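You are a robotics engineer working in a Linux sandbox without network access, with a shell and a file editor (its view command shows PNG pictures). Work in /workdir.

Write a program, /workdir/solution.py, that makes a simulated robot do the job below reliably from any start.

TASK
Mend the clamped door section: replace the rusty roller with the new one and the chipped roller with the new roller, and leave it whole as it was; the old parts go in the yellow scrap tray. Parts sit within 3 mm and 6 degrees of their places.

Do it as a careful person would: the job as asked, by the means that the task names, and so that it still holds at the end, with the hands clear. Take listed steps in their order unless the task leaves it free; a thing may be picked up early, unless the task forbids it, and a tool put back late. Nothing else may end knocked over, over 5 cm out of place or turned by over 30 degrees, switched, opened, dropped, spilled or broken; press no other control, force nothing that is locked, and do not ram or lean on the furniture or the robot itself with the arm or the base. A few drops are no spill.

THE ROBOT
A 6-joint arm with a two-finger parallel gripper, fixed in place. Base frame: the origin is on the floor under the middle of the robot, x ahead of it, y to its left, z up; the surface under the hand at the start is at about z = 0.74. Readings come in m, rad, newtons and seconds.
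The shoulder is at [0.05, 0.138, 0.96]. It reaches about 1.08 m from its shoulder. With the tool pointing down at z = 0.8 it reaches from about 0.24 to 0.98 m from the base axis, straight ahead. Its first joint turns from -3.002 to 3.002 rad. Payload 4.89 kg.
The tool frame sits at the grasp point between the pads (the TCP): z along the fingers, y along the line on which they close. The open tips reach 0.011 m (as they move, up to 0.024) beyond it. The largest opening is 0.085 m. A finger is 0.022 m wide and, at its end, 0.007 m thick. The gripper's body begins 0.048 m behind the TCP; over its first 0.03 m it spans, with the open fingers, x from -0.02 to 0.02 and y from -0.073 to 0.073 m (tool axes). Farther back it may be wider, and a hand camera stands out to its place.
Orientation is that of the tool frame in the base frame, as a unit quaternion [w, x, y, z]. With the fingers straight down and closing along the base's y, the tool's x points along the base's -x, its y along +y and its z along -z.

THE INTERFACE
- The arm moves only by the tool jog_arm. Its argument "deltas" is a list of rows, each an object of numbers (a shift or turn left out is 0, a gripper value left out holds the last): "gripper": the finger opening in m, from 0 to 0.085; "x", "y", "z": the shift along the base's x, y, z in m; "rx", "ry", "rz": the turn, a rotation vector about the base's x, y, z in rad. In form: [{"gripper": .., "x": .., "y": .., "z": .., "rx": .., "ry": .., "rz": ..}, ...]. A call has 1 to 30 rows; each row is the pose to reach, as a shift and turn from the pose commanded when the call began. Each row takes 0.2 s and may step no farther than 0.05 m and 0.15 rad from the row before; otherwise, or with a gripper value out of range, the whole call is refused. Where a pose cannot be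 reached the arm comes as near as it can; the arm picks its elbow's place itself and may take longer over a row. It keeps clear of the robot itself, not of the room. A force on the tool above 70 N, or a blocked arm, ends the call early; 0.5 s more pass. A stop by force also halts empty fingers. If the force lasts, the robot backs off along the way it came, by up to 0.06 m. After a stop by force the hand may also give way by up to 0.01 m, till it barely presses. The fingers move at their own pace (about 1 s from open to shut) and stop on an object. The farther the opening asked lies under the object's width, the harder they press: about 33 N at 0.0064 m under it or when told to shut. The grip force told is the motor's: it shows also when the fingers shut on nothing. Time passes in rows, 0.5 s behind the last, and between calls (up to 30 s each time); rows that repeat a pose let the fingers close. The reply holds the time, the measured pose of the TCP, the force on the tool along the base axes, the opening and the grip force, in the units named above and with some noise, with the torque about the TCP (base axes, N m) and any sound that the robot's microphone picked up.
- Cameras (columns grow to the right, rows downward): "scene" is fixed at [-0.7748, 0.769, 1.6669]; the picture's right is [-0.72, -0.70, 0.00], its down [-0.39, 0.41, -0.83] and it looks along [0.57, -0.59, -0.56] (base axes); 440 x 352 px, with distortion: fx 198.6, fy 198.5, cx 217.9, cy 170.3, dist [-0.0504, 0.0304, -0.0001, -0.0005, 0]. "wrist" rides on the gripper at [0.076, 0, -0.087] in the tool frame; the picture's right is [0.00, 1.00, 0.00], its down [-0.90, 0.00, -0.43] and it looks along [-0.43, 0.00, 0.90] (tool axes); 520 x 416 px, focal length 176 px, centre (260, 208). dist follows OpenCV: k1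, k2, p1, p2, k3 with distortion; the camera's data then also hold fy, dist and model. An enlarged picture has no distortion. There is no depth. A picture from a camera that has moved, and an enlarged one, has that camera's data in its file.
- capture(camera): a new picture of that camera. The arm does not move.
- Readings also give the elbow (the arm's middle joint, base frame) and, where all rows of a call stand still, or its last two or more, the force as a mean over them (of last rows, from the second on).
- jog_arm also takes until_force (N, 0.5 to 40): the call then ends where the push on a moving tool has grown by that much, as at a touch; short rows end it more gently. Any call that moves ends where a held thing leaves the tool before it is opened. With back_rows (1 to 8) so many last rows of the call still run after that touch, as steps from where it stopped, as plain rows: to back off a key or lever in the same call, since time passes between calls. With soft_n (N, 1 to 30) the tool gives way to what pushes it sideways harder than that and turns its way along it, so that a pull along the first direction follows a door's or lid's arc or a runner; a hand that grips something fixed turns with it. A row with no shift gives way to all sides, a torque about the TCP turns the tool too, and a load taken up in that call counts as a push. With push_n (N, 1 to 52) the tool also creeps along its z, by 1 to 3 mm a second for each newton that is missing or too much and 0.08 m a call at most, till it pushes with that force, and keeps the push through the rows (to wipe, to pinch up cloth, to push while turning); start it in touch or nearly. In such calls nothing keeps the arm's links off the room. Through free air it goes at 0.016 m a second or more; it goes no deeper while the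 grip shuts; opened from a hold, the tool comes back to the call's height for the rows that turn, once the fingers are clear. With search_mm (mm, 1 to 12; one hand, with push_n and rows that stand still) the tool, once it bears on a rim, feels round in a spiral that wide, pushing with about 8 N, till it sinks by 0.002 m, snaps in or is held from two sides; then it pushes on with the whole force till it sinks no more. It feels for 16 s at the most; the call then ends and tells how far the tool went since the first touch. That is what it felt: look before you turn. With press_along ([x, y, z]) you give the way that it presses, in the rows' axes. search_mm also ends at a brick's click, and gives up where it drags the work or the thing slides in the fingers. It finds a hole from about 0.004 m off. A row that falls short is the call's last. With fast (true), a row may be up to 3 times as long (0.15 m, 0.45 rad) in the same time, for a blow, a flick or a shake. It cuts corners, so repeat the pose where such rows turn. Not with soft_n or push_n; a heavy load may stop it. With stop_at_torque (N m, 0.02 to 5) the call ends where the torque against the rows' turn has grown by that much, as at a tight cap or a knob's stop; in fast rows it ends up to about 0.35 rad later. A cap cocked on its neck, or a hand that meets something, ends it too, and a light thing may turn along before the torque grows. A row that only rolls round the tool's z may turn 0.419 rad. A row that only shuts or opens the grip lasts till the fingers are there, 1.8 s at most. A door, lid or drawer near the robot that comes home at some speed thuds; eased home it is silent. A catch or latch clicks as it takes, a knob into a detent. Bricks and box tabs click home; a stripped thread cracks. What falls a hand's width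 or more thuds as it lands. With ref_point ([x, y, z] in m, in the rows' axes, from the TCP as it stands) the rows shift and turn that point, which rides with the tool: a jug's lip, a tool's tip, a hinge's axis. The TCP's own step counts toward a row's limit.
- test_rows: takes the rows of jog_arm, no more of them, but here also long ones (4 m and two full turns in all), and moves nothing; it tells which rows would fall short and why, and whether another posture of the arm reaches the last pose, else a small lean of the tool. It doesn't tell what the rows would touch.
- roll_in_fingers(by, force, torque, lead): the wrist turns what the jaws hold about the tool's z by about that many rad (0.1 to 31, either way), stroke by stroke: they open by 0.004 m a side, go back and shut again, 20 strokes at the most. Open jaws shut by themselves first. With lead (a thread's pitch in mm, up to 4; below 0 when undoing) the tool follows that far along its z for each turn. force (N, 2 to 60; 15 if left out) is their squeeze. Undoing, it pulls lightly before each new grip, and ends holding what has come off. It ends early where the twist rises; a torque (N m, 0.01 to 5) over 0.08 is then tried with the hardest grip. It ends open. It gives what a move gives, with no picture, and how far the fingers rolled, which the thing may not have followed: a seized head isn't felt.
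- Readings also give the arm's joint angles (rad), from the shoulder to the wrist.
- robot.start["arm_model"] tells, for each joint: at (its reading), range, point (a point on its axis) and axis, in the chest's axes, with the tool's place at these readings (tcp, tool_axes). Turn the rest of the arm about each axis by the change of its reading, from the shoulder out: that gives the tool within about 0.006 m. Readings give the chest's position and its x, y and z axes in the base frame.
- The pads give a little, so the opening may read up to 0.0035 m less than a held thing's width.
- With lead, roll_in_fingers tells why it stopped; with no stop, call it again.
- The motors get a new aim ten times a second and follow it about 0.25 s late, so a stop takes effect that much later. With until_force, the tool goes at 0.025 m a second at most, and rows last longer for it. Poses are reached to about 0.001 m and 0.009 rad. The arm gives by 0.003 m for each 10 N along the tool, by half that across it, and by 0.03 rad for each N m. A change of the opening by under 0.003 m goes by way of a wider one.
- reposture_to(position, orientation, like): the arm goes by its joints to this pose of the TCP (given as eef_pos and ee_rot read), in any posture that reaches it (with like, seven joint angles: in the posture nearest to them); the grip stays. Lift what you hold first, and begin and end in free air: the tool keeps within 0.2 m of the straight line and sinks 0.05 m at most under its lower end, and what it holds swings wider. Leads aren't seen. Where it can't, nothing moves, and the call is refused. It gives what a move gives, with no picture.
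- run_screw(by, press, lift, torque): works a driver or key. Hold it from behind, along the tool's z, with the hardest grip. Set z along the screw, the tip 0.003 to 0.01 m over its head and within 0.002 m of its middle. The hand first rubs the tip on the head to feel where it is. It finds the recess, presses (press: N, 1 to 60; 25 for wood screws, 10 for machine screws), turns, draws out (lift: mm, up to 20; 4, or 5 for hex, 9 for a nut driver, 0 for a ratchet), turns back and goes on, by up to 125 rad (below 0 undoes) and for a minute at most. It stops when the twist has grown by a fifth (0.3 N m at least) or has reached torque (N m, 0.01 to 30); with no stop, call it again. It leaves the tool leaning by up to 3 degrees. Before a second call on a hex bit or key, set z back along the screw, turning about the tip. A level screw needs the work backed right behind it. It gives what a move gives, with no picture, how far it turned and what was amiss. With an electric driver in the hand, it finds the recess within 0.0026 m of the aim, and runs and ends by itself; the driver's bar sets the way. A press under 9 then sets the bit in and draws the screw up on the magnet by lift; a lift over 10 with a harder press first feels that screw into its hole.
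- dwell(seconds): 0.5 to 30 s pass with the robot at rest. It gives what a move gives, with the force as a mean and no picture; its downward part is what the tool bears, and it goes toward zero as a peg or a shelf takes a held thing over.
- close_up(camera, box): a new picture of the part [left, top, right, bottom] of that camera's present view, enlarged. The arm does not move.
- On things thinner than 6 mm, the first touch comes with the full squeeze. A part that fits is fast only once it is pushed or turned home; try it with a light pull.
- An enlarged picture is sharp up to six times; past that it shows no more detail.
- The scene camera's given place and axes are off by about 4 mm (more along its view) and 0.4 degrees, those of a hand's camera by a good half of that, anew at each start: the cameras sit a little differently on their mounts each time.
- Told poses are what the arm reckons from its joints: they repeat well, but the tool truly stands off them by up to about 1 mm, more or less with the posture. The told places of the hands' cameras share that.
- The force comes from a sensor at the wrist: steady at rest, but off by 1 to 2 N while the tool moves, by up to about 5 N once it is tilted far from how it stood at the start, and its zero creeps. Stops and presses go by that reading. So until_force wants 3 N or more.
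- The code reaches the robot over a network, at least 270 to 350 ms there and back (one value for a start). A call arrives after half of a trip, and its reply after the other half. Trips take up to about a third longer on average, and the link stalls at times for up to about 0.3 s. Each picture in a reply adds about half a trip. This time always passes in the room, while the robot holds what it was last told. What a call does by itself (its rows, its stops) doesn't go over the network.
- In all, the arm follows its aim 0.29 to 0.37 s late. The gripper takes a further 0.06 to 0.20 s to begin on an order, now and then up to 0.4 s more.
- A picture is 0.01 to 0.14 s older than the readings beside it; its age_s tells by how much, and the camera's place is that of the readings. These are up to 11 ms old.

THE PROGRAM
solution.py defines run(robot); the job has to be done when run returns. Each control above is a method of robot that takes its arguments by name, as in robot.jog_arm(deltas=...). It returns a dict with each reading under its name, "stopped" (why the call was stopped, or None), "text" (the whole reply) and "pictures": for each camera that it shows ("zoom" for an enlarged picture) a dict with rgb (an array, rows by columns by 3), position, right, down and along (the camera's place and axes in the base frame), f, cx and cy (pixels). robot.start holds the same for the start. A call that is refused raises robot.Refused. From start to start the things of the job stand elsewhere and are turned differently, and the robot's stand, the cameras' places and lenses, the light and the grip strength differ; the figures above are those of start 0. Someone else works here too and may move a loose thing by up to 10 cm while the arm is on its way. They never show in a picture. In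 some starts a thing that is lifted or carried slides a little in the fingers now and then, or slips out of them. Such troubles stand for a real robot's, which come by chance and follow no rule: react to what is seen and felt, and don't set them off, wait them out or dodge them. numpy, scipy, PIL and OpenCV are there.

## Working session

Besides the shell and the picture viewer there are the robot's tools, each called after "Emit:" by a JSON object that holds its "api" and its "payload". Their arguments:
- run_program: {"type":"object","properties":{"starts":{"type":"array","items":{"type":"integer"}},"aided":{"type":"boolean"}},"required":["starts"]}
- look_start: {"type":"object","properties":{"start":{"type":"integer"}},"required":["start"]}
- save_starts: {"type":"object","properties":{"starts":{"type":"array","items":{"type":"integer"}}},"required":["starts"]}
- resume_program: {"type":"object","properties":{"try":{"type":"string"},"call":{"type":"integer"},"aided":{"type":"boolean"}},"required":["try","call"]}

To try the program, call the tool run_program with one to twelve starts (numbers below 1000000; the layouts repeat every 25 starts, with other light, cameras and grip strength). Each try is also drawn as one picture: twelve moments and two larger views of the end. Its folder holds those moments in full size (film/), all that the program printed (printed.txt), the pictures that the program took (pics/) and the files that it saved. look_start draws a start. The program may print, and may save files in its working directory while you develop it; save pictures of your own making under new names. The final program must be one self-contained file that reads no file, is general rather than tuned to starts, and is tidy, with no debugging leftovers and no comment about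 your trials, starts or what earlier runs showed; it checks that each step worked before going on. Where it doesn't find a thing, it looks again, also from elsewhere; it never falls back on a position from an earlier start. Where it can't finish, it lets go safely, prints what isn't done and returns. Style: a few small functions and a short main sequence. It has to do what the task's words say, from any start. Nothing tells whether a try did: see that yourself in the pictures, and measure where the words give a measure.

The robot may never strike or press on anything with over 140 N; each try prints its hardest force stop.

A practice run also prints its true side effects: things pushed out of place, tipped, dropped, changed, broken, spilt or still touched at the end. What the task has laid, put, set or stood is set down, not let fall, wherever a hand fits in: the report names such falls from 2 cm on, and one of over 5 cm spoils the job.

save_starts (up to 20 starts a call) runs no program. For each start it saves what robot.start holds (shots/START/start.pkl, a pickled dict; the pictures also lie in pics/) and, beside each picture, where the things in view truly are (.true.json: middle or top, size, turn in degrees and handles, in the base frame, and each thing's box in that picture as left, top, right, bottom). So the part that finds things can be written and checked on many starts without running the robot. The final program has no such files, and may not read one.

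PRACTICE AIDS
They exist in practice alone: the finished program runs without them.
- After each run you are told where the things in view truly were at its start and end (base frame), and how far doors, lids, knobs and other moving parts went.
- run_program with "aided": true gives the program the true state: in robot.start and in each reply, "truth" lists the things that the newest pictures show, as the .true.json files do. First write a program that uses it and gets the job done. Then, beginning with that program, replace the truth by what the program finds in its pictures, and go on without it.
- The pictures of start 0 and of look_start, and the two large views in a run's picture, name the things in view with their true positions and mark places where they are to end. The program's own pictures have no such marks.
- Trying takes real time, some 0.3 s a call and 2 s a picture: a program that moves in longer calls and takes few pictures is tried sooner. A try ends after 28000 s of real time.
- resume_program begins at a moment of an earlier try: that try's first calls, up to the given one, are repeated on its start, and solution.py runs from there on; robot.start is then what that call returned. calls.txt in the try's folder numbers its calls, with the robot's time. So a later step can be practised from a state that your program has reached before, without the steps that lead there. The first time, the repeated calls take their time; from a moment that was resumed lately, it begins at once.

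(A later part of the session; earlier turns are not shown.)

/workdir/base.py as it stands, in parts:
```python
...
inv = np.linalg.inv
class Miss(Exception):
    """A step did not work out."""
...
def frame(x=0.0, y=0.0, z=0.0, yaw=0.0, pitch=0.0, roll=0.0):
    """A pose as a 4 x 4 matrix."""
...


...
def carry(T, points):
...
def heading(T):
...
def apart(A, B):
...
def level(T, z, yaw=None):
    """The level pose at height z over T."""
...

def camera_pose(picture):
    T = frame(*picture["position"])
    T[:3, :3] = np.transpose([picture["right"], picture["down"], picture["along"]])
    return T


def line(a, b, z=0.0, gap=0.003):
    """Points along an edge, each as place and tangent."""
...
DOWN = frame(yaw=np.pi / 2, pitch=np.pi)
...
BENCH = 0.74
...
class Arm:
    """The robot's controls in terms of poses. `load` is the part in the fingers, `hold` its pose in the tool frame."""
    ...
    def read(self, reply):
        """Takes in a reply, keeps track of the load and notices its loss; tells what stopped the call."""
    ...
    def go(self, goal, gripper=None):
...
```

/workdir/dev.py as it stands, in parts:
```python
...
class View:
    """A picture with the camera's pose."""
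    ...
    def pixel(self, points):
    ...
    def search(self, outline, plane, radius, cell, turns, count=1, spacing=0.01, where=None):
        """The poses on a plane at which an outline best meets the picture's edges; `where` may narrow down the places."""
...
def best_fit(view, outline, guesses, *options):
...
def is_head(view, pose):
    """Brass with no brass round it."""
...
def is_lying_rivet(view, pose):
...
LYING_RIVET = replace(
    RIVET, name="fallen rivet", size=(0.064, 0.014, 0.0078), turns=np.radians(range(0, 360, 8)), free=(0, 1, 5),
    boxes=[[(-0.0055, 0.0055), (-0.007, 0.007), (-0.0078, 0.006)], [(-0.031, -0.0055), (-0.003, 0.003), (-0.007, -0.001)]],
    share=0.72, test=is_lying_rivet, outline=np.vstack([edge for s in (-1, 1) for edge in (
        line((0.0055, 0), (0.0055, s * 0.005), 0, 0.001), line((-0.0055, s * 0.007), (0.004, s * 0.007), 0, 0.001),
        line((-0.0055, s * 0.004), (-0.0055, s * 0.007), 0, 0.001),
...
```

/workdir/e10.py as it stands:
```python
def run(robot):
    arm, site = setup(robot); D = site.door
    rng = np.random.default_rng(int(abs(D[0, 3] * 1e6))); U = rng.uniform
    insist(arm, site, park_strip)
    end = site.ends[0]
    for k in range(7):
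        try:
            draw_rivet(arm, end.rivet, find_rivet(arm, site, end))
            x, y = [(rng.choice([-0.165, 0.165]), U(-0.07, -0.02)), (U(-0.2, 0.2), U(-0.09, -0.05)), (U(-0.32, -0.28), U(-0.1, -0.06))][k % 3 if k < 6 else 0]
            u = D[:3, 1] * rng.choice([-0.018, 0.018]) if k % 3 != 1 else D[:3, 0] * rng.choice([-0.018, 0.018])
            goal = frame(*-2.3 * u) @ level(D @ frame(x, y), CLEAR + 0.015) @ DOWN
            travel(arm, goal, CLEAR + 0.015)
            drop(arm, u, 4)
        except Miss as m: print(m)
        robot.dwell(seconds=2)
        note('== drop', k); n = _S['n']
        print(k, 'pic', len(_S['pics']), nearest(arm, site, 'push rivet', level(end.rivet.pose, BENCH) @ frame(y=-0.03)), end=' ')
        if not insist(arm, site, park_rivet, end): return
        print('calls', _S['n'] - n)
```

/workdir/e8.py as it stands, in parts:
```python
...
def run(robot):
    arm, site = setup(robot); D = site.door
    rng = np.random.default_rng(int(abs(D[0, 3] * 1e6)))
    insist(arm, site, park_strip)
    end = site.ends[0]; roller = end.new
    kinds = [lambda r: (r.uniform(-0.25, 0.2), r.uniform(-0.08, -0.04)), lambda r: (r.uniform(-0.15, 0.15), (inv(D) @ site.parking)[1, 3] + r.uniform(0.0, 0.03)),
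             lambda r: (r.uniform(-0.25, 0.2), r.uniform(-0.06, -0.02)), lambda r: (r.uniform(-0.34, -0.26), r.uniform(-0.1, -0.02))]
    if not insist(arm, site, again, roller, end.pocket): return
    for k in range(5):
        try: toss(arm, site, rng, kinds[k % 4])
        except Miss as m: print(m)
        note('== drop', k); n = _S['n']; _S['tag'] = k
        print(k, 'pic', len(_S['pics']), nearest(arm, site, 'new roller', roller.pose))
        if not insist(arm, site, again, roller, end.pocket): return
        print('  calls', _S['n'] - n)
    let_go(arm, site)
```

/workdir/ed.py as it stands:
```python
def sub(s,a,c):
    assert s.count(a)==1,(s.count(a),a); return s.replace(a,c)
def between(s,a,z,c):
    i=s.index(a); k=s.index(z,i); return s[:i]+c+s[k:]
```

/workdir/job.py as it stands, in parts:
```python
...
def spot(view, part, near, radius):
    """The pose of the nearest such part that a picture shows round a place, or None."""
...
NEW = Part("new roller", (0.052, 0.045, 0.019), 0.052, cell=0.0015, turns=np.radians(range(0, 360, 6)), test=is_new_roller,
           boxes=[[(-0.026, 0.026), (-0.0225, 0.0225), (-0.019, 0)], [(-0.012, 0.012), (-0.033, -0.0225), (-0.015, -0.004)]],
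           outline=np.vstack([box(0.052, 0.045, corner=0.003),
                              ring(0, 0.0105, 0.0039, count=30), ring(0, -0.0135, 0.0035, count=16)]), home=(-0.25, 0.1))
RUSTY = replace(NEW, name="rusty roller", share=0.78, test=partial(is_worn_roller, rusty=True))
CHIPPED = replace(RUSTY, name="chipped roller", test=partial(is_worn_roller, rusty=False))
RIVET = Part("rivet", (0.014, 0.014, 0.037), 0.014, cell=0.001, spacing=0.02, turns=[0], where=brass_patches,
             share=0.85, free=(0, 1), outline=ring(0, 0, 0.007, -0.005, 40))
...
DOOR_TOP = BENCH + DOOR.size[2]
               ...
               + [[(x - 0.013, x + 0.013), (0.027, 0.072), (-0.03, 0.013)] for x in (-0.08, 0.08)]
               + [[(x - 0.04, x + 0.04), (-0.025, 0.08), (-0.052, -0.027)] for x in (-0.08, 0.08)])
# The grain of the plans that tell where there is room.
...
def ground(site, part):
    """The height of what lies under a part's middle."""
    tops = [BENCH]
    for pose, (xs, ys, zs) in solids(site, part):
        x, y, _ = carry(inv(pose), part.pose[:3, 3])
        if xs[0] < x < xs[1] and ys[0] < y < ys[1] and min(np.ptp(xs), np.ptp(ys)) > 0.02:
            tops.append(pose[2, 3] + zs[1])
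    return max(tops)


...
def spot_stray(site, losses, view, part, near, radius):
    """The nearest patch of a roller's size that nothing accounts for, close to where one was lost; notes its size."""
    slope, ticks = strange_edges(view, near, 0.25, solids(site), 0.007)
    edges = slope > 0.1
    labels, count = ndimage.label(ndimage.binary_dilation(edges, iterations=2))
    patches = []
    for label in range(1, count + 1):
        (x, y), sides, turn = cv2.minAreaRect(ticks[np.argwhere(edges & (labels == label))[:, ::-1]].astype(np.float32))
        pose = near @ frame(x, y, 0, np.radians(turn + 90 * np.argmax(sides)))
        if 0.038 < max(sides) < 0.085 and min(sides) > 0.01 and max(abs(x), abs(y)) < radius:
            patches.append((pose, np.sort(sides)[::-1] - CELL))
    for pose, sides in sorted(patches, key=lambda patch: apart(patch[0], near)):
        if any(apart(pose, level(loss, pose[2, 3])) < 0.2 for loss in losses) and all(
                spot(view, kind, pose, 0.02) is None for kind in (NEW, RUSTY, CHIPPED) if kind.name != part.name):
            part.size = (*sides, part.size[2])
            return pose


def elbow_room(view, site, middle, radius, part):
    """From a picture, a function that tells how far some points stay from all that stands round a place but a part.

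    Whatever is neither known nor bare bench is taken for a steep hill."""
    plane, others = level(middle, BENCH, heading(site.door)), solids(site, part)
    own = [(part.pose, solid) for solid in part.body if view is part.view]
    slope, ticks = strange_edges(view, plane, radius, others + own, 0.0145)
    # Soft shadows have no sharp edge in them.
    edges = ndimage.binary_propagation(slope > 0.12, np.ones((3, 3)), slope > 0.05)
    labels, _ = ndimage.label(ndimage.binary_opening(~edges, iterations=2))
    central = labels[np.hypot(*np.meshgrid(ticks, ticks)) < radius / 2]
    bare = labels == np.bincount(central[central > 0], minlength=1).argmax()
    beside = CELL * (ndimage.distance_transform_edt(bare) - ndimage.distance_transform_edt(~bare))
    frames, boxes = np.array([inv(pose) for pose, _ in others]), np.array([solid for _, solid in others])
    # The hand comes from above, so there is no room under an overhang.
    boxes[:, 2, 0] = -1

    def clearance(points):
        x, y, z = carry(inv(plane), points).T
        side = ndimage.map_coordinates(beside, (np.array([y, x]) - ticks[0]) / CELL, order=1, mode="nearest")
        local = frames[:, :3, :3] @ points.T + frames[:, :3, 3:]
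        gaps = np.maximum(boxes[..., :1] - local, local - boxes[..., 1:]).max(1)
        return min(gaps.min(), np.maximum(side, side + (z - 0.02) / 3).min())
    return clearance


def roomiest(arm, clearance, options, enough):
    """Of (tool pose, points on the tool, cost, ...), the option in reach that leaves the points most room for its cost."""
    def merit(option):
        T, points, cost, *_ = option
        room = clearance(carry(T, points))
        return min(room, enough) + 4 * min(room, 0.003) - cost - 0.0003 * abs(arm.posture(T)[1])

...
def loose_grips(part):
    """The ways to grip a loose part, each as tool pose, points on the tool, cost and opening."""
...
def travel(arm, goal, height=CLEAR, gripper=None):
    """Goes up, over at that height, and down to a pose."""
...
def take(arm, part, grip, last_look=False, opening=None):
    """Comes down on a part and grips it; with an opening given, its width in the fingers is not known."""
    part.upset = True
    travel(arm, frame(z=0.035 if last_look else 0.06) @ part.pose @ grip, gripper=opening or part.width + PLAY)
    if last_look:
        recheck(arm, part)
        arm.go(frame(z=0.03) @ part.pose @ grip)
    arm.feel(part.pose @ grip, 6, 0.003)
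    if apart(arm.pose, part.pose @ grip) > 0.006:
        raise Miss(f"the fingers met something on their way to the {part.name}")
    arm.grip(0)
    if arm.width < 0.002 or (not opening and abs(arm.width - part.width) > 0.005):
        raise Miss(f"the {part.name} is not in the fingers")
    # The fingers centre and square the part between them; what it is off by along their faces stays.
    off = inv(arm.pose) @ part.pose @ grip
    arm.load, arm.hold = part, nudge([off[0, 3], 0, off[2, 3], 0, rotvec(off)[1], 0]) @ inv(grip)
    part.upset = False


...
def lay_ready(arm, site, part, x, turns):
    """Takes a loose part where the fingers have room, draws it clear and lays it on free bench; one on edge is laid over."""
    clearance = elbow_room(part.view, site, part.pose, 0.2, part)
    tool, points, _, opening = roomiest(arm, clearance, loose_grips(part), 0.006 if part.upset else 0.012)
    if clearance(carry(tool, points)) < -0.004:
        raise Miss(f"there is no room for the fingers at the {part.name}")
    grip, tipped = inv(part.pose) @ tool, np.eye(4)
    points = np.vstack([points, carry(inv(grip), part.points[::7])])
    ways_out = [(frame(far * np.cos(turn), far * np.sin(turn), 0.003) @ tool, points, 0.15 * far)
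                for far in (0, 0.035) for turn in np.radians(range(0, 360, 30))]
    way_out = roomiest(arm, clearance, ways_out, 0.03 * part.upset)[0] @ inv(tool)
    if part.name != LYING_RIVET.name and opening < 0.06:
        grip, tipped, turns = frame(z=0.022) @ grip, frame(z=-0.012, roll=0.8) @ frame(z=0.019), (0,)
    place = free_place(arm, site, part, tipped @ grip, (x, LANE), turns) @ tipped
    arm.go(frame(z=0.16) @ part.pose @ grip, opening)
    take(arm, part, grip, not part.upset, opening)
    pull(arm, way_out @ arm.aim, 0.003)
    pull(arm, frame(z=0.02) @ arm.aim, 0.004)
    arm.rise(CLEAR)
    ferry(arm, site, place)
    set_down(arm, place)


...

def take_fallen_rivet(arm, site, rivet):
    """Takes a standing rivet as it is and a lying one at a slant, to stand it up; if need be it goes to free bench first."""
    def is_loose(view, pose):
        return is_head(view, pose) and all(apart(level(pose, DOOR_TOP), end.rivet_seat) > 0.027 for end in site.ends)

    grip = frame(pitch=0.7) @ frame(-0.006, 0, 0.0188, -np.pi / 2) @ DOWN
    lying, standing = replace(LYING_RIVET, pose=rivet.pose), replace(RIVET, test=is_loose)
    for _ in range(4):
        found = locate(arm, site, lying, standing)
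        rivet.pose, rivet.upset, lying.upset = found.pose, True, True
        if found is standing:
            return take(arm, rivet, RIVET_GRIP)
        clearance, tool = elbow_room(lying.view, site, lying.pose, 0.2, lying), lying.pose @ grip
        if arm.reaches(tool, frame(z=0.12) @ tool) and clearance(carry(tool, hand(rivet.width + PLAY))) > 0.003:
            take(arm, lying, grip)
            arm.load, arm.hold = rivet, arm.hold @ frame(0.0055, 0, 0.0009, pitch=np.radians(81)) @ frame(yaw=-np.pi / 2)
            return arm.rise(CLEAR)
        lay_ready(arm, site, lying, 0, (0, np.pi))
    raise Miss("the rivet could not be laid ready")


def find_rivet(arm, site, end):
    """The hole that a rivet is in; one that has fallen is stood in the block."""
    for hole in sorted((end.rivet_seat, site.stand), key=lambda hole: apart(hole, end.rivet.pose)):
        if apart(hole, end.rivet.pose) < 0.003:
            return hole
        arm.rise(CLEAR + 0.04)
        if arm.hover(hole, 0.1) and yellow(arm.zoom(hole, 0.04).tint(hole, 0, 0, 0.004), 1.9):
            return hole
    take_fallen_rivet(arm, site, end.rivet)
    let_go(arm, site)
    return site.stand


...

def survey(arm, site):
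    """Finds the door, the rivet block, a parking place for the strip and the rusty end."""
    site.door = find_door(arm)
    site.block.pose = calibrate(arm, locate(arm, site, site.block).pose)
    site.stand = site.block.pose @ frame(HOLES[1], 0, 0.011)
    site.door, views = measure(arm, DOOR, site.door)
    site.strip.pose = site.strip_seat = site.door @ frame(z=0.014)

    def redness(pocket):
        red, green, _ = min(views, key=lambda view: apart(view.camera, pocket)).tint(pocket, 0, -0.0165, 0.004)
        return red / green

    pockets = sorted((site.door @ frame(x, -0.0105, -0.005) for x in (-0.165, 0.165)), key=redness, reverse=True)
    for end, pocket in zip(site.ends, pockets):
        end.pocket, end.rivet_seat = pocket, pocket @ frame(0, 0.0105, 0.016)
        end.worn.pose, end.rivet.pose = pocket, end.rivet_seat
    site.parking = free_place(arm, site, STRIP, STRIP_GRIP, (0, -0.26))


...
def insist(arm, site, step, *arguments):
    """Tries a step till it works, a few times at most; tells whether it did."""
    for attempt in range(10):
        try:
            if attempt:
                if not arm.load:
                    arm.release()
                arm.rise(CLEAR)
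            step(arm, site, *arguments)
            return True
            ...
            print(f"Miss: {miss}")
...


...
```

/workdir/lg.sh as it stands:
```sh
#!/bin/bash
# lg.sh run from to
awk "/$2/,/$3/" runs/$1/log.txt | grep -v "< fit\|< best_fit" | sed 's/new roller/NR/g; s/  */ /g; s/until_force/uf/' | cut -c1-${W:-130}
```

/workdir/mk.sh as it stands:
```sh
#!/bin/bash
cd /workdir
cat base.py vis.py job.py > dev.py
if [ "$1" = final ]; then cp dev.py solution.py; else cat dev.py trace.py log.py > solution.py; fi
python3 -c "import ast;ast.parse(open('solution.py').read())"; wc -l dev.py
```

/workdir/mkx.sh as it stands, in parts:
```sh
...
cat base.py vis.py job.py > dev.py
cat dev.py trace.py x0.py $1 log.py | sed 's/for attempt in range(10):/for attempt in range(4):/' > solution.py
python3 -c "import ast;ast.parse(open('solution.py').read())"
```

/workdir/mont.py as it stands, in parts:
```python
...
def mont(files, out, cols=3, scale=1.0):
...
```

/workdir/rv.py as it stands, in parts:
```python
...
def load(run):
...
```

Emit:
{"api": "run_program", "payload": {"starts": [112,118,124], "aided": true}}

```text
start 112: the program ran to its end; ended at 552 s after 324 calls; force stops 0; side effects: none; picture: runs/042_start112/film.png
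truly, at the start (base frame, m): new roller middle [0.586, 0.736, 0.749], turned -12.0 degrees; new roller middle [0.478, 0.523, 0.749], turned -8.0 degrees; cover strip middle [0.64, 0.541, 0.799], turned -45.0 degrees; rusty roller middle [0.516, 0.65, 0.777], turned -45.0 degrees; chipped roller middle [0.749, 0.417, 0.777], turned -45.0 degrees; yellow scrap tray top [0.861, 0.331, 0.744], turned -41.0 degrees; side plate middle [0.191, 0.906, 0.751], turned -45.0 degrees; plate rest middle [0.191, 0.906, 0.745], turned -45.0 degrees; end block middle [0.325, 0.885, 0.752], turned -42.0 degrees; rusty roller wheel middle [0.506, 0.641, 0.777], turned to 0.0 degrees (shut 0.0, open 360.0); spacer ring middle [0.278, 0.921, 0.744], turned -45.0 degrees
truly, at the end (base frame, m): new roller middle [0.586, 0.736, 0.749], turned -12.0 degrees; new roller middle [0.478, 0.523, 0.749], turned -8.0 degrees; cover strip middle [0.477, 0.378, 0.747], turned -45.0 degrees; rusty roller middle [0.516, 0.65, 0.777], turned -45.0 degrees; chipped roller middle [0.749, 0.417, 0.777], turned -45.0 degrees; yellow scrap tray top [0.861, 0.331, 0.744], turned -41.0 degrees; side plate middle [0.191, 0.906, 0.751], turned -45.0 degrees; plate rest middle [0.191, 0.906, 0.745], turned -45.0 degrees; flanged bush middle [0.186, 1.013, 0.747], turned -45.0 degrees; grooved wheel middle [0.239, 0.974, 0.746], turned -45.0 degrees; spacer ring middle [0.278, 0.921, 0.744], turned -45.0 degrees; sweeper brush middle [0.254, 1.047, 0.751], turned -49.0 degrees; end block middle [0.325, 0.885, 0.752], turned -42.0 degrees; knurled nut middle [0.308, 0.999, 0.746], turned -45.0 degrees; axle cap middle [0.343, 0.951, 0.747], turned -45.0 degrees
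truly, parts that move: rusty roller wheel turns from 0 (shut) to 360 (open) degrees: 0 at the start, 0 to 0 on the way, 0 at the end; new roller wheel turns from 0 (shut) to 360 (open) degrees: 0 at the start, 0 to 0 on the way, 0 at the end; chipped roller wheel turns from 0 (shut) to 360 (open) degrees: 0 at the start, 0 to 0 on the way, 0 at the end; new roller wheel turns from 0 (shut) to 360 (open) degrees: 0 at the start, 0 to 0 on the way, 0 at the end; new roller wheel turns from 0 (shut) to 360 (open) degrees: 0 at the start, 0 to 0 on the way, 0 at the end
0 pic 10 (165, -15, 70, 'yaw', 2, 'tilt', 0) Miss: no fallen rivet was found
Miss: no fallen rivet was found
Miss: no fallen rivet was found
Miss: there is no room for the fingers at the fallen rivet

start 118: the program ran to its end; ended at 892 s after 478 calls; force stops 0; side effects: none; picture: runs/042_start118/film.png
truly, at the start (base frame, m): new roller middle [0.446, 0.776, 0.749], turned -88.0 degrees; new roller middle [0.58, 0.737, 0.749], turned -38.0 degrees; cover strip middle [0.64, 0.541, 0.799], turned -45.0 degrees; rusty roller middle [0.516, 0.65, 0.777], turned -45.0 degrees; chipped roller middle [0.749, 0.417, 0.777], turned -45.0 degrees; yellow scrap tray top [0.943, 0.298, 0.744], turned -22.0 degrees
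truly, at the end (base frame, m): new roller middle [0.446, 0.776, 0.749], turned -88.0 degrees; new roller middle [0.58, 0.737, 0.749], turned -38.0 degrees; push rivet middle [0.678, 0.47, 0.746], turned 46.0 degrees; push rivet middle [0.756, 0.425, 0.784], turned -45.0 degrees; cover strip middle [0.477, 0.378, 0.747], turned -45.0 degrees; rusty roller middle [0.516, 0.65, 0.777], turned -45.0 degrees; chipped roller middle [0.749, 0.417, 0.777], turned -45.0 degrees; chipped roller wheel middle [0.74, 0.408, 0.777], turned to -0.0 degrees (shut 0.0, open 360.0); rusty roller wheel middle [0.506, 0.641, 0.777], turned to 0.0 degrees (shut 0.0, open 360.0); new roller wheel middle [0.572, 0.727, 0.749], turned to 0.0 degrees (shut 0.0, open 360.0); yellow scrap tray middle [0.943, 0.298, 0.755], turned -22.0 degrees; leaflet middle [0.875, 0.784, 0.875], turned -48.0 degrees
truly, parts that move: rusty roller wheel turns from 0 (shut) to 360 (open) degrees: 0 at the start, 0 to 0 on the way, 0 at the end; chipped roller wheel turns from 0 (shut) to 360 (open) degrees: 0 at the start, 0 to 0 on the way, -0 at the end; new roller wheel turns from 0 (shut) to 360 (open) degrees: 0 at the start, 0 to 0 on the way, 0 at the end; new roller wheel turns from 0 (shut) to 360 (open) degrees: 0 at the start, 0 to 0 on the way, 0 at the end; new roller wheel turns from 0 (shut) to 360 (open) degrees: 0 at the start, 0 to 0 on the way, 0 at the end
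0 pic 12 (158, -67, 6, 'yaw', -6, 'tilt', 81) calls 46
1 pic 22 (167, -59, 6, 'yaw', 49, 'tilt', 81) calls 46
2 pic 31 (-350, -140, 6, 'yaw', 199, 'tilt', 81) calls 48
3 pic 41 (72, -26, 6, 'yaw', 80, 'tilt', 81) Miss: the fallen rivet is not in the fingers
Miss: no fallen rivet was found
Miss: no fallen rivet was found
Miss: the fingers met something on their way to the rivet

start 124: the program ran to its end; ended at 990 s after 453 calls; force stops 0; side effects: none; picture: runs/042_start124/film.png
truly, at the start (base frame, m): new roller middle [0.649, 0.395, 0.749], turned 127.0 degrees; new roller middle [0.541, 0.74, 0.749], turned 162.0 degrees; cover strip middle [0.746, 0.506, 0.799], turned -45.0 degrees; rusty roller middle [0.622, 0.615, 0.777], turned -45.0 degrees; yellow scrap tray top [0.975, 0.273, 0.744], turned -38.0 degrees
truly, at the end (base frame, m): new roller middle [0.649, 0.395, 0.749], turned 127.0 degrees; new roller middle [0.541, 0.74, 0.749], turned 162.0 degrees; push rivet middle [0.49, 0.678, 0.763], turned 127.0 degrees; cover strip middle [0.52, 0.406, 0.747], turned -45.0 degrees; rusty roller middle [0.622, 0.615, 0.777], turned -45.0 degrees; yellow scrap tray top [0.975, 0.273, 0.744], turned -38.0 degrees; rusty roller wheel middle [0.612, 0.606, 0.777], turned to 0.1 degrees (shut 0.0, open 360.0); end block middle [0.431, 0.85, 0.752], turned -42.0 degrees; spacer ring middle [0.384, 0.886, 0.744], turned -45.0 degrees; side plate middle [0.297, 0.871, 0.751], turned -45.0 degrees; grooved wheel middle [0.345, 0.939, 0.746], turned -45.0 degrees; knurled nut middle [0.414, 0.963, 0.746], turned -45.0 degrees; grease tub middle [0.622, 0.962, 0.775], turned -33.0 degrees; sweeper brush middle [0.36,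 1.011, 0.751], turned -49.0 degrees; leaflet middle [0.888, 0.662, 0.875], turned -55.0 degrees
truly, parts that move: chipped roller wheel turns from 0 (shut) to 360 (open) degrees: 0 at the start, 0 to 0 on the way, -0 at the end; rusty roller wheel turns from 0 (shut) to 360 (open) degrees: 0 at the start, 0 to 0.1 on the way, 0.1 at the end; new roller wheel turns from 0 (shut) to 360 (open) degrees: 0 at the start, 0 to 0 on the way, 0 at the end; new roller wheel turns from 0 (shut) to 360 (open) degrees: 0 at the start, 0 to 0 on the way, 0 at the end; new roller wheel turns from 0 (shut) to 360 (open) degrees: 0 at the start, 0 to 0 on the way, 0 at the end
0 pic 11 (-167, -102, 6, 'yaw', -6, 'tilt', 81) calls 45
1 pic 20 (-138, -81, 6, 'yaw', 29, 'tilt', 81) calls 45
2 pic 29 (-303, -62, 36, 'yaw', 154, 'tilt', 81) calls 48
3 pic 39 (182, -115, 6, 'yaw', -28, 'tilt', 81) calls 26
4 pic 46 (80, -62, 6, 'yaw', 86, 'tilt', 81) calls 71
5 pic 59 (-311, -103, 6, 'yaw', -7, 'tilt', 81) calls 46
6 pic 68 (164, -198, 6, 'yaw', 181, 'tilt', 81) calls 47
```

```bash
cd /workdir; ./lg.sh 042_start118 "== drop 3" "xxx" | grep -v "jog [0-9]* (\|> let_go\|> free\|> locate\|! lay\|! take_f\|! find\|#[0-9]* pic[0-9]* *$" | head -14; ./lg.sh 042_start112 "== drop 0" "xxx" | grep  "< locate\|> lay" | head;  ./lg.sh 042_start124 "== drop 0" "== drop 1" | grep  "< locate\|> take \|< free"; python3 - <<'E'
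from rv import *
a=load('042_start118'); b=load('042_start112')
def crop(v,P,r=0.06):
    c=v.pixel(P); h=int(v.f*r/np.linalg.norm(v.camera[:3,3]-P)); im=cv2.getRectSubPix(v.rgb[...,::-1].astype(np.uint8),(int(2.5*h),2*h),tuple(map(float,c)))
    return cv2.resize(im[::-1,::-1],(520,416),interpolation=cv2.INTER_CUBIC)
ims=[crop(a['views'][k],carry(a['D'],[0.072,-0.026,0.746])) for k in (42,43,45)]+[crop(b['views'][k],carry(b['D'],[0.165,-0.015,0.80])) for k in (11,12,13)]
mont(ims,'v/m.png',3,1)
E
```

```text
== drop 3
> park_rivet
 > find_rivet
 > take_fallen_rivet rivet(0.1650 0.0098 0.8507 y0.1)
 < locate fallen rivet(0.0587 -0.0251 0.7478 y166.0)
 > lay_ready fallen rivet(0.0587 -0.0251 0.7478 y166.0) 0 [0 3.1416]
 < free_place (0.0000 -0.1300 0.7478 y-0.0)
 > take fallen rivet(0.0587 -0.0251 0.7478 y166.0) rel[-0.0153 0.0114 0.0168]lean0 False 0.0588
 #256 t548 jog 22 uf=6 (0.0708 -0.0395 0.7649 y1.0) lean0 F(-0.6 0.8 0.0) w0.0589 
 ! take Miss('the fallen rivet is not in the fingers')
! park_rivet Miss('the fallen rivet is not in the fingers')
> park_rivet
 > find_rivet
 > take_fallen_rivet rivet(0.0587 -0.0251 0.7478 y166.0)
 < locate fallen rivet(-0.6554 0.0057 0.7478 y-96.3)
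 > lay_ready fallen rivet(-0.6554 0.0057 0.7478 y-96.3) 0 [0 3.1416]
 < locate fallen rivet(-0.1656 -0.0886 0.7478 y85.5)
 < free_place (0.1500 -0.1500 0.7478 y-0.0)
 > take fallen rivet(-0.1656 -0.0886 0.7478 y85.5) rel[-0.0016 0. 0.018 ]lean0 False 0.0350
 < locate fallen rivet(0.1507 -0.1497 0.7478 y-1.2)
 > take fallen rivet(0.1507 -0.1497 0.7478 y-1.2) rel[0.0075 0. 0.0182]lean40
 > take rivet(-0.3031 -0.0597 0.7810 y0.1) rel[0. 0. 0.0155]lean0
```

View /workdir/v/m.png

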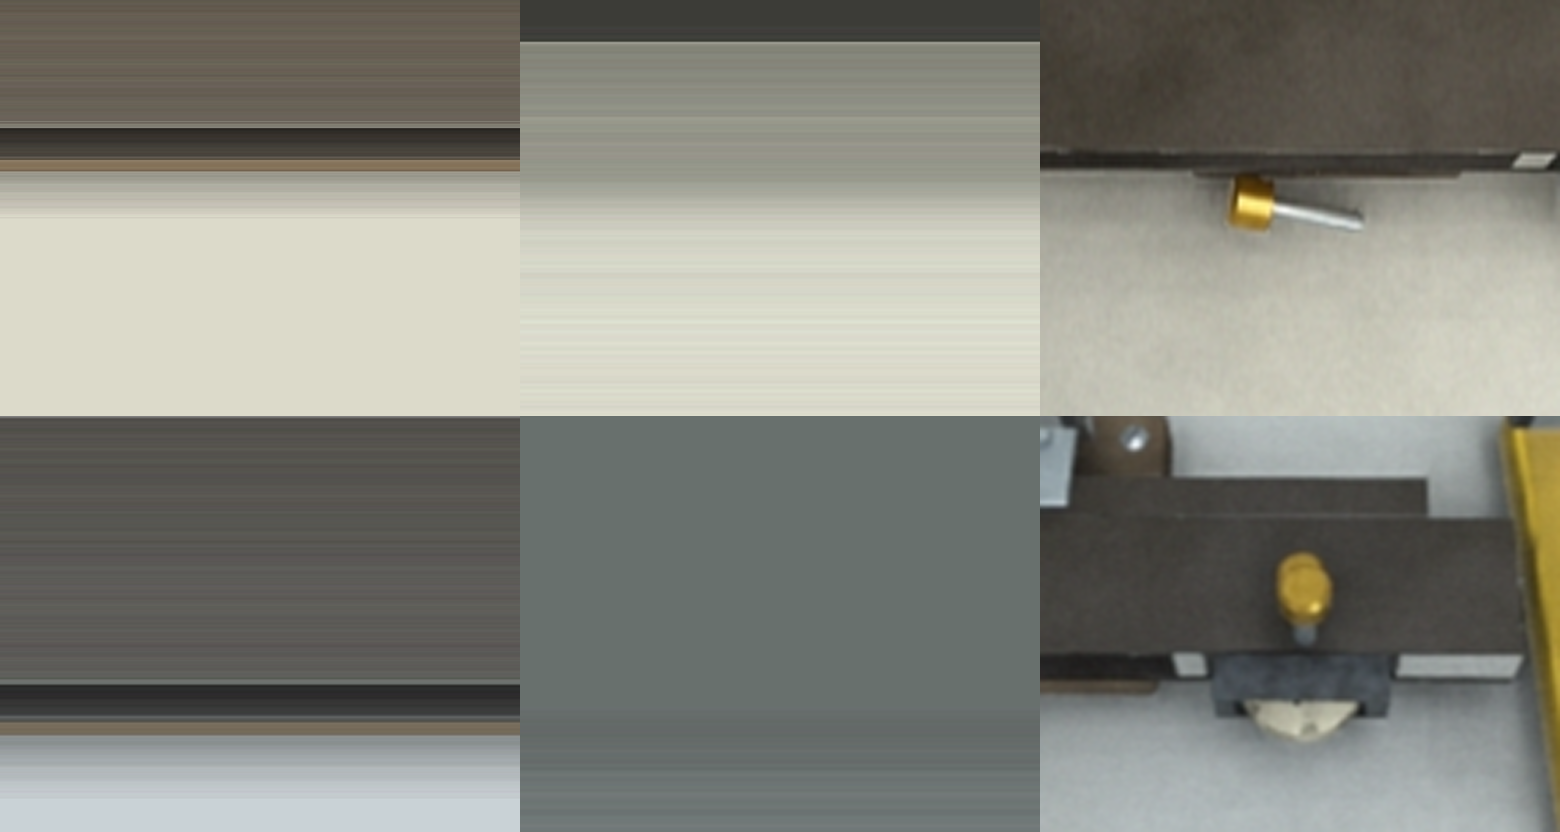

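```bash
cd /workdir && cat > t31.py <<'E'
from rv import *
def crop(v,P,r=0.06,items=()):
    c=v.pixel(P); h=v.f*r/np.linalg.norm(v.camera[:3,3]-P); s=208/h
    M=np.array([[s,0,260-s*c[0]],[0,s,208-s*c[1]]]); im=cv2.warpAffine(v.rgb[...,::-1].astype(np.uint8),M,(520,416),flags=cv2.INTER_CUBIC)
    for k,pts in enumerate(items):
        for x,y in v.pixel(pts)@M[:,:2].T+M[:,2]: cv2.circle(im,(int(round(x)),int(round(y))),1,[(0,0,255),(0,255,0),(255,0,0)][k%3],-1)
    return im[::-1,::-1].copy()
def seeing(d,P,lo=0):
    return [k for k,v in enumerate(d['views']) if k>=lo and (lambda p:20<p[0]<500 and 20<p[1]<min(400,v.middle[1]+0.09*v.f))(v.pixel(P))]
if __name__=='__main__':
    a=load('042_start118'); D=a['D']; P=carry(D,[0.077,-0.0233,0.746])
    ks=seeing(a,P,46); print(ks)
    ims=[]
    for k in ks[:6]:
        v=a['views'][k]; print(k,np.round(carry(inv(D),v.camera[:3,3]),3),round(v.f))
        ims.append(crop(v,P,0.05,[carry(D,line((0.04,-0.016),(0.12,-0.016),0.74)[:,0]),carry(D,line((0.0,-0.021),(0.05,-0.021),0.762)[:,0])]))
        near=level(D@frame(0.077,-0.023),BENCH+0.0078,heading(D)); part=LYING_RIVET
        for g in v.search(part.outline,near,0.03,part.cell,part.turns,3,part.spacing,part.where):
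            T,s=best_fit(v,part.outline,[g@frame(y=j*part.cell) for j in (0,-2,2)],0.002,part.free)
            print('   ',np.round((inv(D)@T)[:2,3],4),round(np.degrees(heading(inv(D)@T))),round(s,2),is_head(v,T),is_lying_rivet(v,T))
    mont(ims,'v/m.png',3,1)
E
python3 t31.py
```

```text
[46, 47, 48, 49, 50, 54, 55, 56, 57, 58, 59, 60, 71, 72, 74, 75, 90, 91, 92, 93, 94, 95, 96, 97, 98, 109, 110, 113, 114, 129, 130, 131, 132, 133, 134, 135, 136, 137, 148, 149, 150, 151, 152, 154, 155]
46 [ 0.061 -0.1    1.13 ] 365
    [ 0.0591 -0.0232] 170 0.95 True False
47 [ 0.167 -0.066  1.13 ] 362
    [ 0.0582 -0.0205] -3 0.92 True True
48 [ 0.152 -0.076  1.13 ] 341
    [ 0.0573 -0.0294] 172 0.88 True True
49 [ 0.072 -0.105  1.13 ] 341
    [ 0.0585 -0.0251] 167 0.95 True True
50 [ 0.064 -0.107  1.13 ] 390
    [ 0.0587 -0.0251] 166 0.89 True True
54 [ 0.059 -0.102  1.131] 390
    [ 0.0648 -0.0239] -177 0.91 True True
```

View /workdir/v/m.png

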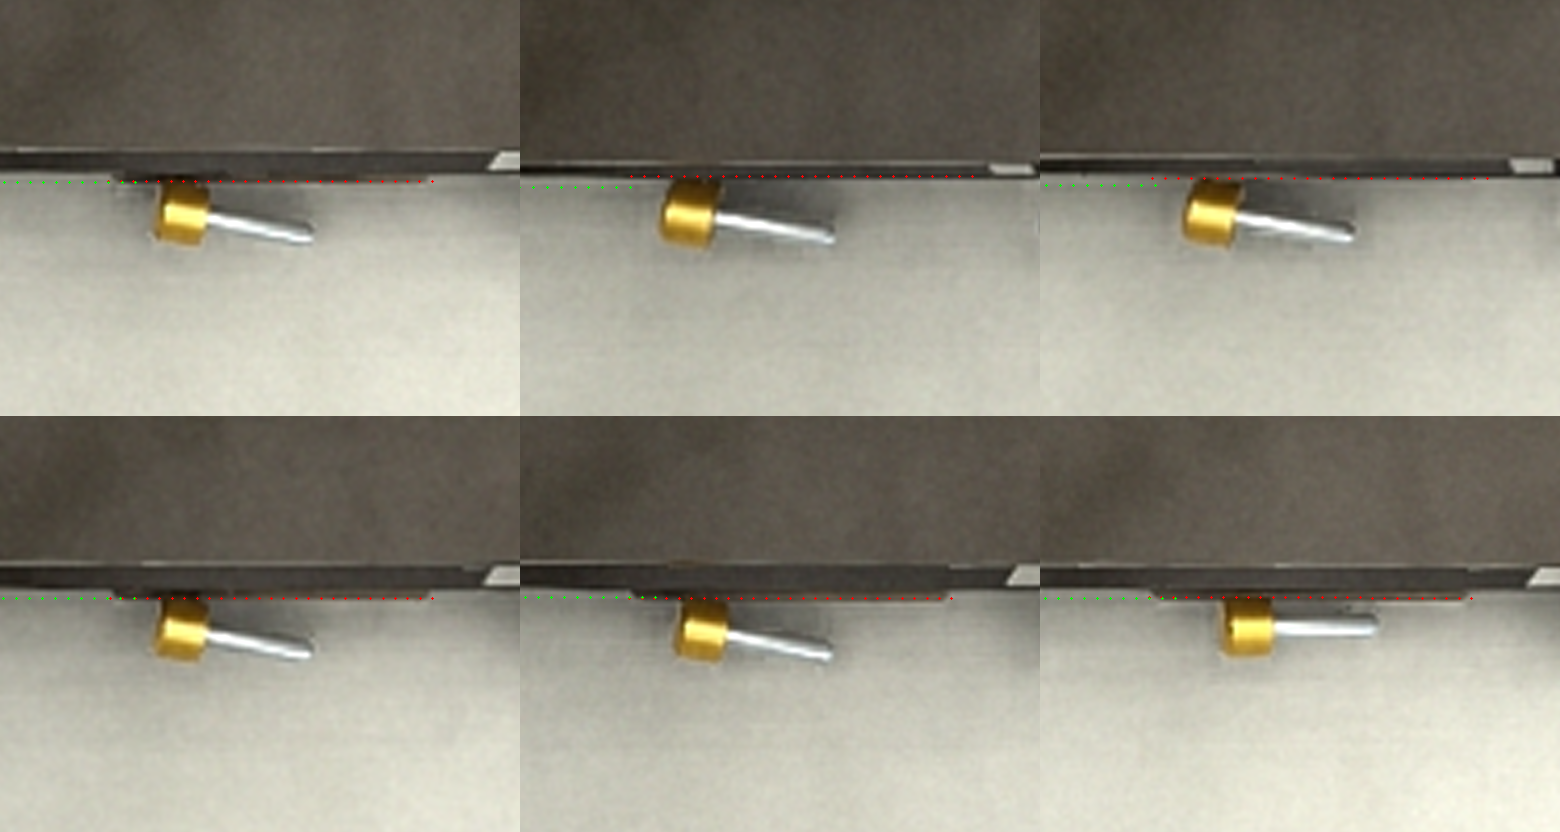

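```bash
cd /workdir && python3 - <<'E'
from ed import *
j=open('job.py').read()
j=sub(j,'(-0.025, 0.08), (-0.052, -0.027)','(-0.018, 0.08), (-0.052, -0.03)')
j=sub(j,'''        if xs[0] < x < xs[1] and ys[0] < y < ys[1] and min(np.ptp(xs), np.ptp(ys)) > 0.02:''','''        if min(x - xs[0], xs[1] - x, y - ys[0], ys[1] - y) > 0.004:''')
j=sub(j,'''    # The hand comes from above, so there is no room under an overhang.
    boxes[:, 2, 0] = -1
''','')
j=sub(j,'4 * min(room, 0.003) - cost','4 * min(room, enough / 4) - cost')
j=sub(j,'''    travel(arm, frame(z=0.035 if last_look else 0.06) @ part.pose @ grip, gripper''','''    travel(arm, part.pose @ grip @ frame(z=-0.035 if last_look else -0.06), gripper''')
j=sub(j,'''        arm.go(frame(z=0.03) @ part.pose @ grip)''','''        arm.go(part.pose @ grip @ frame(z=-0.03))''')
j=sub(j,'''    arm.go(frame(z=0.16) @ part.pose @ grip, opening)''','''    arm.go(frame(z=0.1) @ part.pose @ grip @ frame(z=-0.06), opening)''')
j=sub(j,'''        return is_head(view, pose) and all(apart(level(pose, DOOR_TOP), end.rivet_seat) > 0.027 for end in site.ends)
''','''        others = (end.rivet.pose for end in site.ends if end.rivet is not rivet)
        return is_head(view, pose) and all(apart(level(pose, other[2, 3]), other) > 0.027 for other in others)
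''')
j=sub(j,'''        if apart(hole, end.rivet.pose) < 0.003:''','''        if apart(hole, end.rivet.pose) < 0.003 and not end.rivet.upset:''')
open('job.py','w').write(j)
E
./mk.sh; cat > t32.py <<'E'
from rv import *
import time
class R: start=pickle.load(open('shots/18/start.pkl','rb'))
arm=Arm(R); a=load('042_start118'); D=level(a['D'],DOOR_TOP); v=a['views'][3]
ends=[replace(NEW,pose=D@frame(x,-0.0105,-0.005)) for x in (-0.165,0.165)]
site=SimpleNamespace(door=D,things=ends)
blank=View(dict(a['pics'][54],rgb=np.full((416,520,3),150,np.uint8)),a['C'])
def plan(part,x,y,yaw,enough):
    p=replace(part,pose=level(D@frame(x,y,0,np.radians(yaw)),BENCH+part.size[2]),view=blank,upset=True)
    t=time.time(); c=elbow_room(blank,site,p.pose,0.2,p)
    T,pts,cost,op=roomiest(arm,c,loose_grips(p),enough)
    tip=(inv(D)@T@frame(z=0.024))[:3,3]; E=inv(D)@T
    print(f'{x:.3f} {y:.3f} {yaw:4d}: tip {tip[0]:.4f} {tip[1]:.4f} z{(tip[2]+0.052)*1e3:.1f} close {np.degrees(np.arctan2(E[1,1],E[0,1]))%180:.0f} lean {np.round(-E[:2,2],2)} op {op:.3f} room {c(carry(T,pts))*1e3:.1f} cost {cost*1e3:.1f}  {time.time()-t:.1f}s')
for e in (0.006,0.003):
  print(e)
  for c in [(0.065,-0.0235,180),(0.06,-0.025,166),(0.06,-0.03,180),(0.06,-0.025,90),(0.06,-0.045,-90),(0.06,-0.027,135),(0.06,-0.042,-45),(0.18,-0.048,0),(0.0,-0.02,0),(0.06,-0.12,30)]: plan(LYING_RIVET,*c,e)
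for c in [(0.06,-0.045,0),(0.06,-0.058,45),(0.06,-0.12,0),(0.16,-0.07,180)]: plan(NEW,*c,0.006)
E
python3 t32.py
```

```text
1118 dev.py
0.006
0.065 -0.024  180: tip 0.0777 -0.0316 z2.4 close 180 lean [-0.   -0.15] op 0.057 room 2.5 cost 14.3  1.6s
0.060 -0.025  166: tip 0.0720 -0.0362 z2.3 close 1 lean [ 0.   -0.15] op 0.059 room 4.6 cost 18.8  1.6s
0.060 -0.030  180: tip 0.0728 -0.0354 z2.4 close 180 lean [-0.   -0.15] op 0.057 room 4.5 cost 13.2  1.6s
0.060 -0.025   90: tip 0.0600 -0.0322 z3.4 close 180 lean [-0.   -0.15] op 0.035 room 2.8 cost 7.1  1.5s
0.060 -0.045  -90: tip 0.0600 -0.0434 z1.8 close 0 lean [-0. -0.] op 0.035 room 7.4 cost 5.7  1.6s
0.060 -0.027  135: tip 0.0676 -0.0345 z2.9 close 0 lean [-0.   -0.15] op 0.054 room 4.8 cost 19.1  1.6s
0.060 -0.042  -45: tip 0.0615 -0.0474 z6.6 close 30 lean [ 0.22 -0.38] op 0.040 room 5.2 cost 16.3  1.6s
0.180 -0.048    0: tip 0.1672 -0.0506 z2.4 close 0 lean [-0.   -0.15] op 0.057 room 8.0 cost 13.1  1.6s
0.000 -0.020    0: tip -0.0127 -0.0309 z2.4 close 0 lean [-0.   -0.15] op 0.057 room 1.8 cost 15.9  1.5s
0.060 -0.120   30: tip 0.0586 -0.1208 z1.8 close 120 lean [-0. -0.] op 0.035 room 17.9 cost 5.7  1.6s
0.003
0.065 -0.024  180: tip 0.0777 -0.0316 z2.4 close 180 lean [-0.   -0.15] op 0.057 room 2.5 cost 14.3  1.4s
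0.060 -0.025  166: tip 0.0719 -0.0328 z2.3 close 1 lean [ 0.   -0.15] op 0.059 room 2.6 cost 17.0  1.4s
0.060 -0.030  180: tip 0.0728 -0.0326 z2.4 close 180 lean [-0.   -0.15] op 0.057 room 3.3 cost 13.1  1.6s
0.060 -0.025   90: tip 0.0600 -0.0322 z3.4 close 180 lean [-0.   -0.15] op 0.035 room 2.8 cost 7.1  1.6s
0.060 -0.045  -90: tip 0.0600 -0.0434 z1.8 close 0 lean [-0. -0.] op 0.035 room 7.4 cost 5.7  1.6s
0.060 -0.027  135: tip 0.0676 -0.0345 z2.9 close 0 lean [-0.   -0.15] op 0.054 room 4.8 cost 19.1  1.6s
0.060 -0.042  -45: tip 0.0668 -0.0488 z5.1 close 45 lean [ 0.21 -0.21] op 0.035 room 1.1 cost 11.9  1.6s
0.180 -0.048    0: tip 0.1672 -0.0507 z0.8 close 0 lean [-0. -0.] op 0.057 room 2.7 cost 12.3  1.5s
0.000 -0.020    0: tip -0.0127 -0.0309 z2.4 close 0 lean [-0.   -0.15] op 0.057 room 1.8 cost 15.9  1.5s
0.060 -0.120   30: tip 0.0586 -0.1208 z1.8 close 120 lean [-0. -0.] op 0.035 room 17.9 cost 5.7  1.5s
0.060 -0.045    0: tip 0.0600 -0.0503 z1.1 close 0 lean [-0. -0.] op 0.073 room 9.5 cost 17.2  1.7s
0.060 -0.058   45: tip 0.0800 -0.0780 z4.5 close 45 lean [ 0.21 -0.21] op 0.073 room 5.5 cost 20.9  1.9s
0.060 -0.120    0: tip 0.0600 -0.1252 z1.1 close 180 lean [0. 0.] op 0.073 room 26.9 cost 17.2  2.1s
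0.160 -0.070  180: tip 0.1600 -0.0648 z1.1 close 180 lean [-0. -0.] op 0.073 room 6.3 cost 17.2  1.9s
```

```bash
cd /workdir && python3 - <<'E'
from ed import *
j=open('job.py').read()
j=sub(j,'''    tool, points, _, opening = roomiest(arm, clearance, loose_grips(part), 0.006 if part.upset else 0.012)
''','''    # Each attempt asks for another margin, so that a grip that has failed is not all that is tried.
    tool, points, _, opening = roomiest(arm, clearance, loose_grips(part), (0.012, 0.004, 0.008, 0.002)[site.attempt % 4])
''')
j=sub(j,'''    for attempt in range(10):
        try:
            if attempt:''','''    for site.attempt in range(10):
        try:
            if site.attempt:''')
j=sub(j,'''        if any(apart(pose, level(loss, pose[2, 3])) < 0.2 for loss in losses) and all(
                spot(view, kind, pose, 0.02) is None for kind in (NEW, RUSTY, CHIPPED) if kind.name != part.name):''','''        others = (kind for kind in (NEW, RUSTY, CHIPPED) if kind.name != part.name)
        if close_to(pose, losses, 0.2) and all(spot(view, kind, pose, 0.02) is None for kind in others):''')
j=between(j,'def take_fallen_rivet(','    for _ in range(4):','''def take_fallen_rivet(arm, site, rivet):
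    """Takes a standing rivet as it is and a lying one at a slant, to stand it up; if need be it goes to free bench first."""
    def is_lost_one(test, view, pose):
        others = [end.rivet.pose for end in site.ends if end.rivet is not rivet]
        return test(view, pose) and close_to(pose, arm.losses + [lying.pose], 0.3) and not close_to(pose, others, other[test])

    other = {is_head: 0.027, is_lying_rivet: 0.008}
    grip = frame(pitch=0.7) @ frame(-0.006, 0, 0.0188, -np.pi / 2) @ DOWN
    lying = replace(LYING_RIVET, pose=rivet.pose, test=partial(is_lost_one, is_lying_rivet), upset=True)
    standing = replace(RIVET, test=partial(is_lost_one, is_head))
''')
j=between(j,'    def is_lost_one(','    for _ in range(4):','''    def is_lost_one(test, margin, view, pose):
        others = [end.rivet.pose for end in site.ends if end.rivet is not rivet]
        return test(view, pose) and close_to(pose, arm.losses + [lying.pose], 0.3) and not close_to(pose, others, margin)

    grip = frame(pitch=0.7) @ frame(-0.006, 0, 0.0188, -np.pi / 2) @ DOWN
    lying = replace(LYING_RIVET, pose=rivet.pose, test=partial(is_lost_one, is_lying_rivet, 0.008), upset=True)
    standing = replace(RIVET, test=partial(is_lost_one, is_head, 0.027))
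''')
j=sub(j,'''        lay_ready(arm, site, lying, 0, (0, np.pi))''','''        lay_ready(arm, site, lying, np.clip((inv(site.door) @ lying.pose)[0, 3], -0.1, 0.1), (0, np.pi))''')
open('job.py','w').write(j)
b=open('base.py').read()
b=sub(b,'''def camera_pose(''','''def close_to(T, places, reach):
    """Whether a pose is within reach of one of the places, as seen from above."""
    return any(apart(level(T, place[2, 3]), place) < reach for place in places)


def camera_pose(''')
open('base.py','w').write(b)
x=open('x0.py').read()
x=sub(x,"    survey(arm, site)\n","    site.attempt = 0\n    survey(arm, site)\n")
x+='''
def after_slip(arm, site, step, *a):
    def f(arm, site):
        if not site.attempt: raise Miss('-')
        step(arm, site, *a)
    return insist(arm, site, f)

import builtins
def print(*a, **k):
    if a != ('Miss: -',): builtins.print(*a, **k)
'''
open('x0.py','w').write(x)
for f in ('e8.py','e9.py'):
    s=open(f).read(); s=s.replace('        if not insist(arm, site, again','        if not after_slip(arm, site, again'); open(f,'w').write(s)
s=open('e10.py').read(); s=s.replace('if not insist(arm, site, park_rivet','if not after_slip(arm, site, park_rivet'); open('e10.py','w').write(s)
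E
sed -i 's/for attempt in range(10):\/for attempt in range(4):/attempt in range(10):\/attempt in range(5):/' mkx.sh; ./mkx.sh e10.py; grep -n "attempt in" solution.py
```

```text
1097:    for site.attempt in range(5):
```

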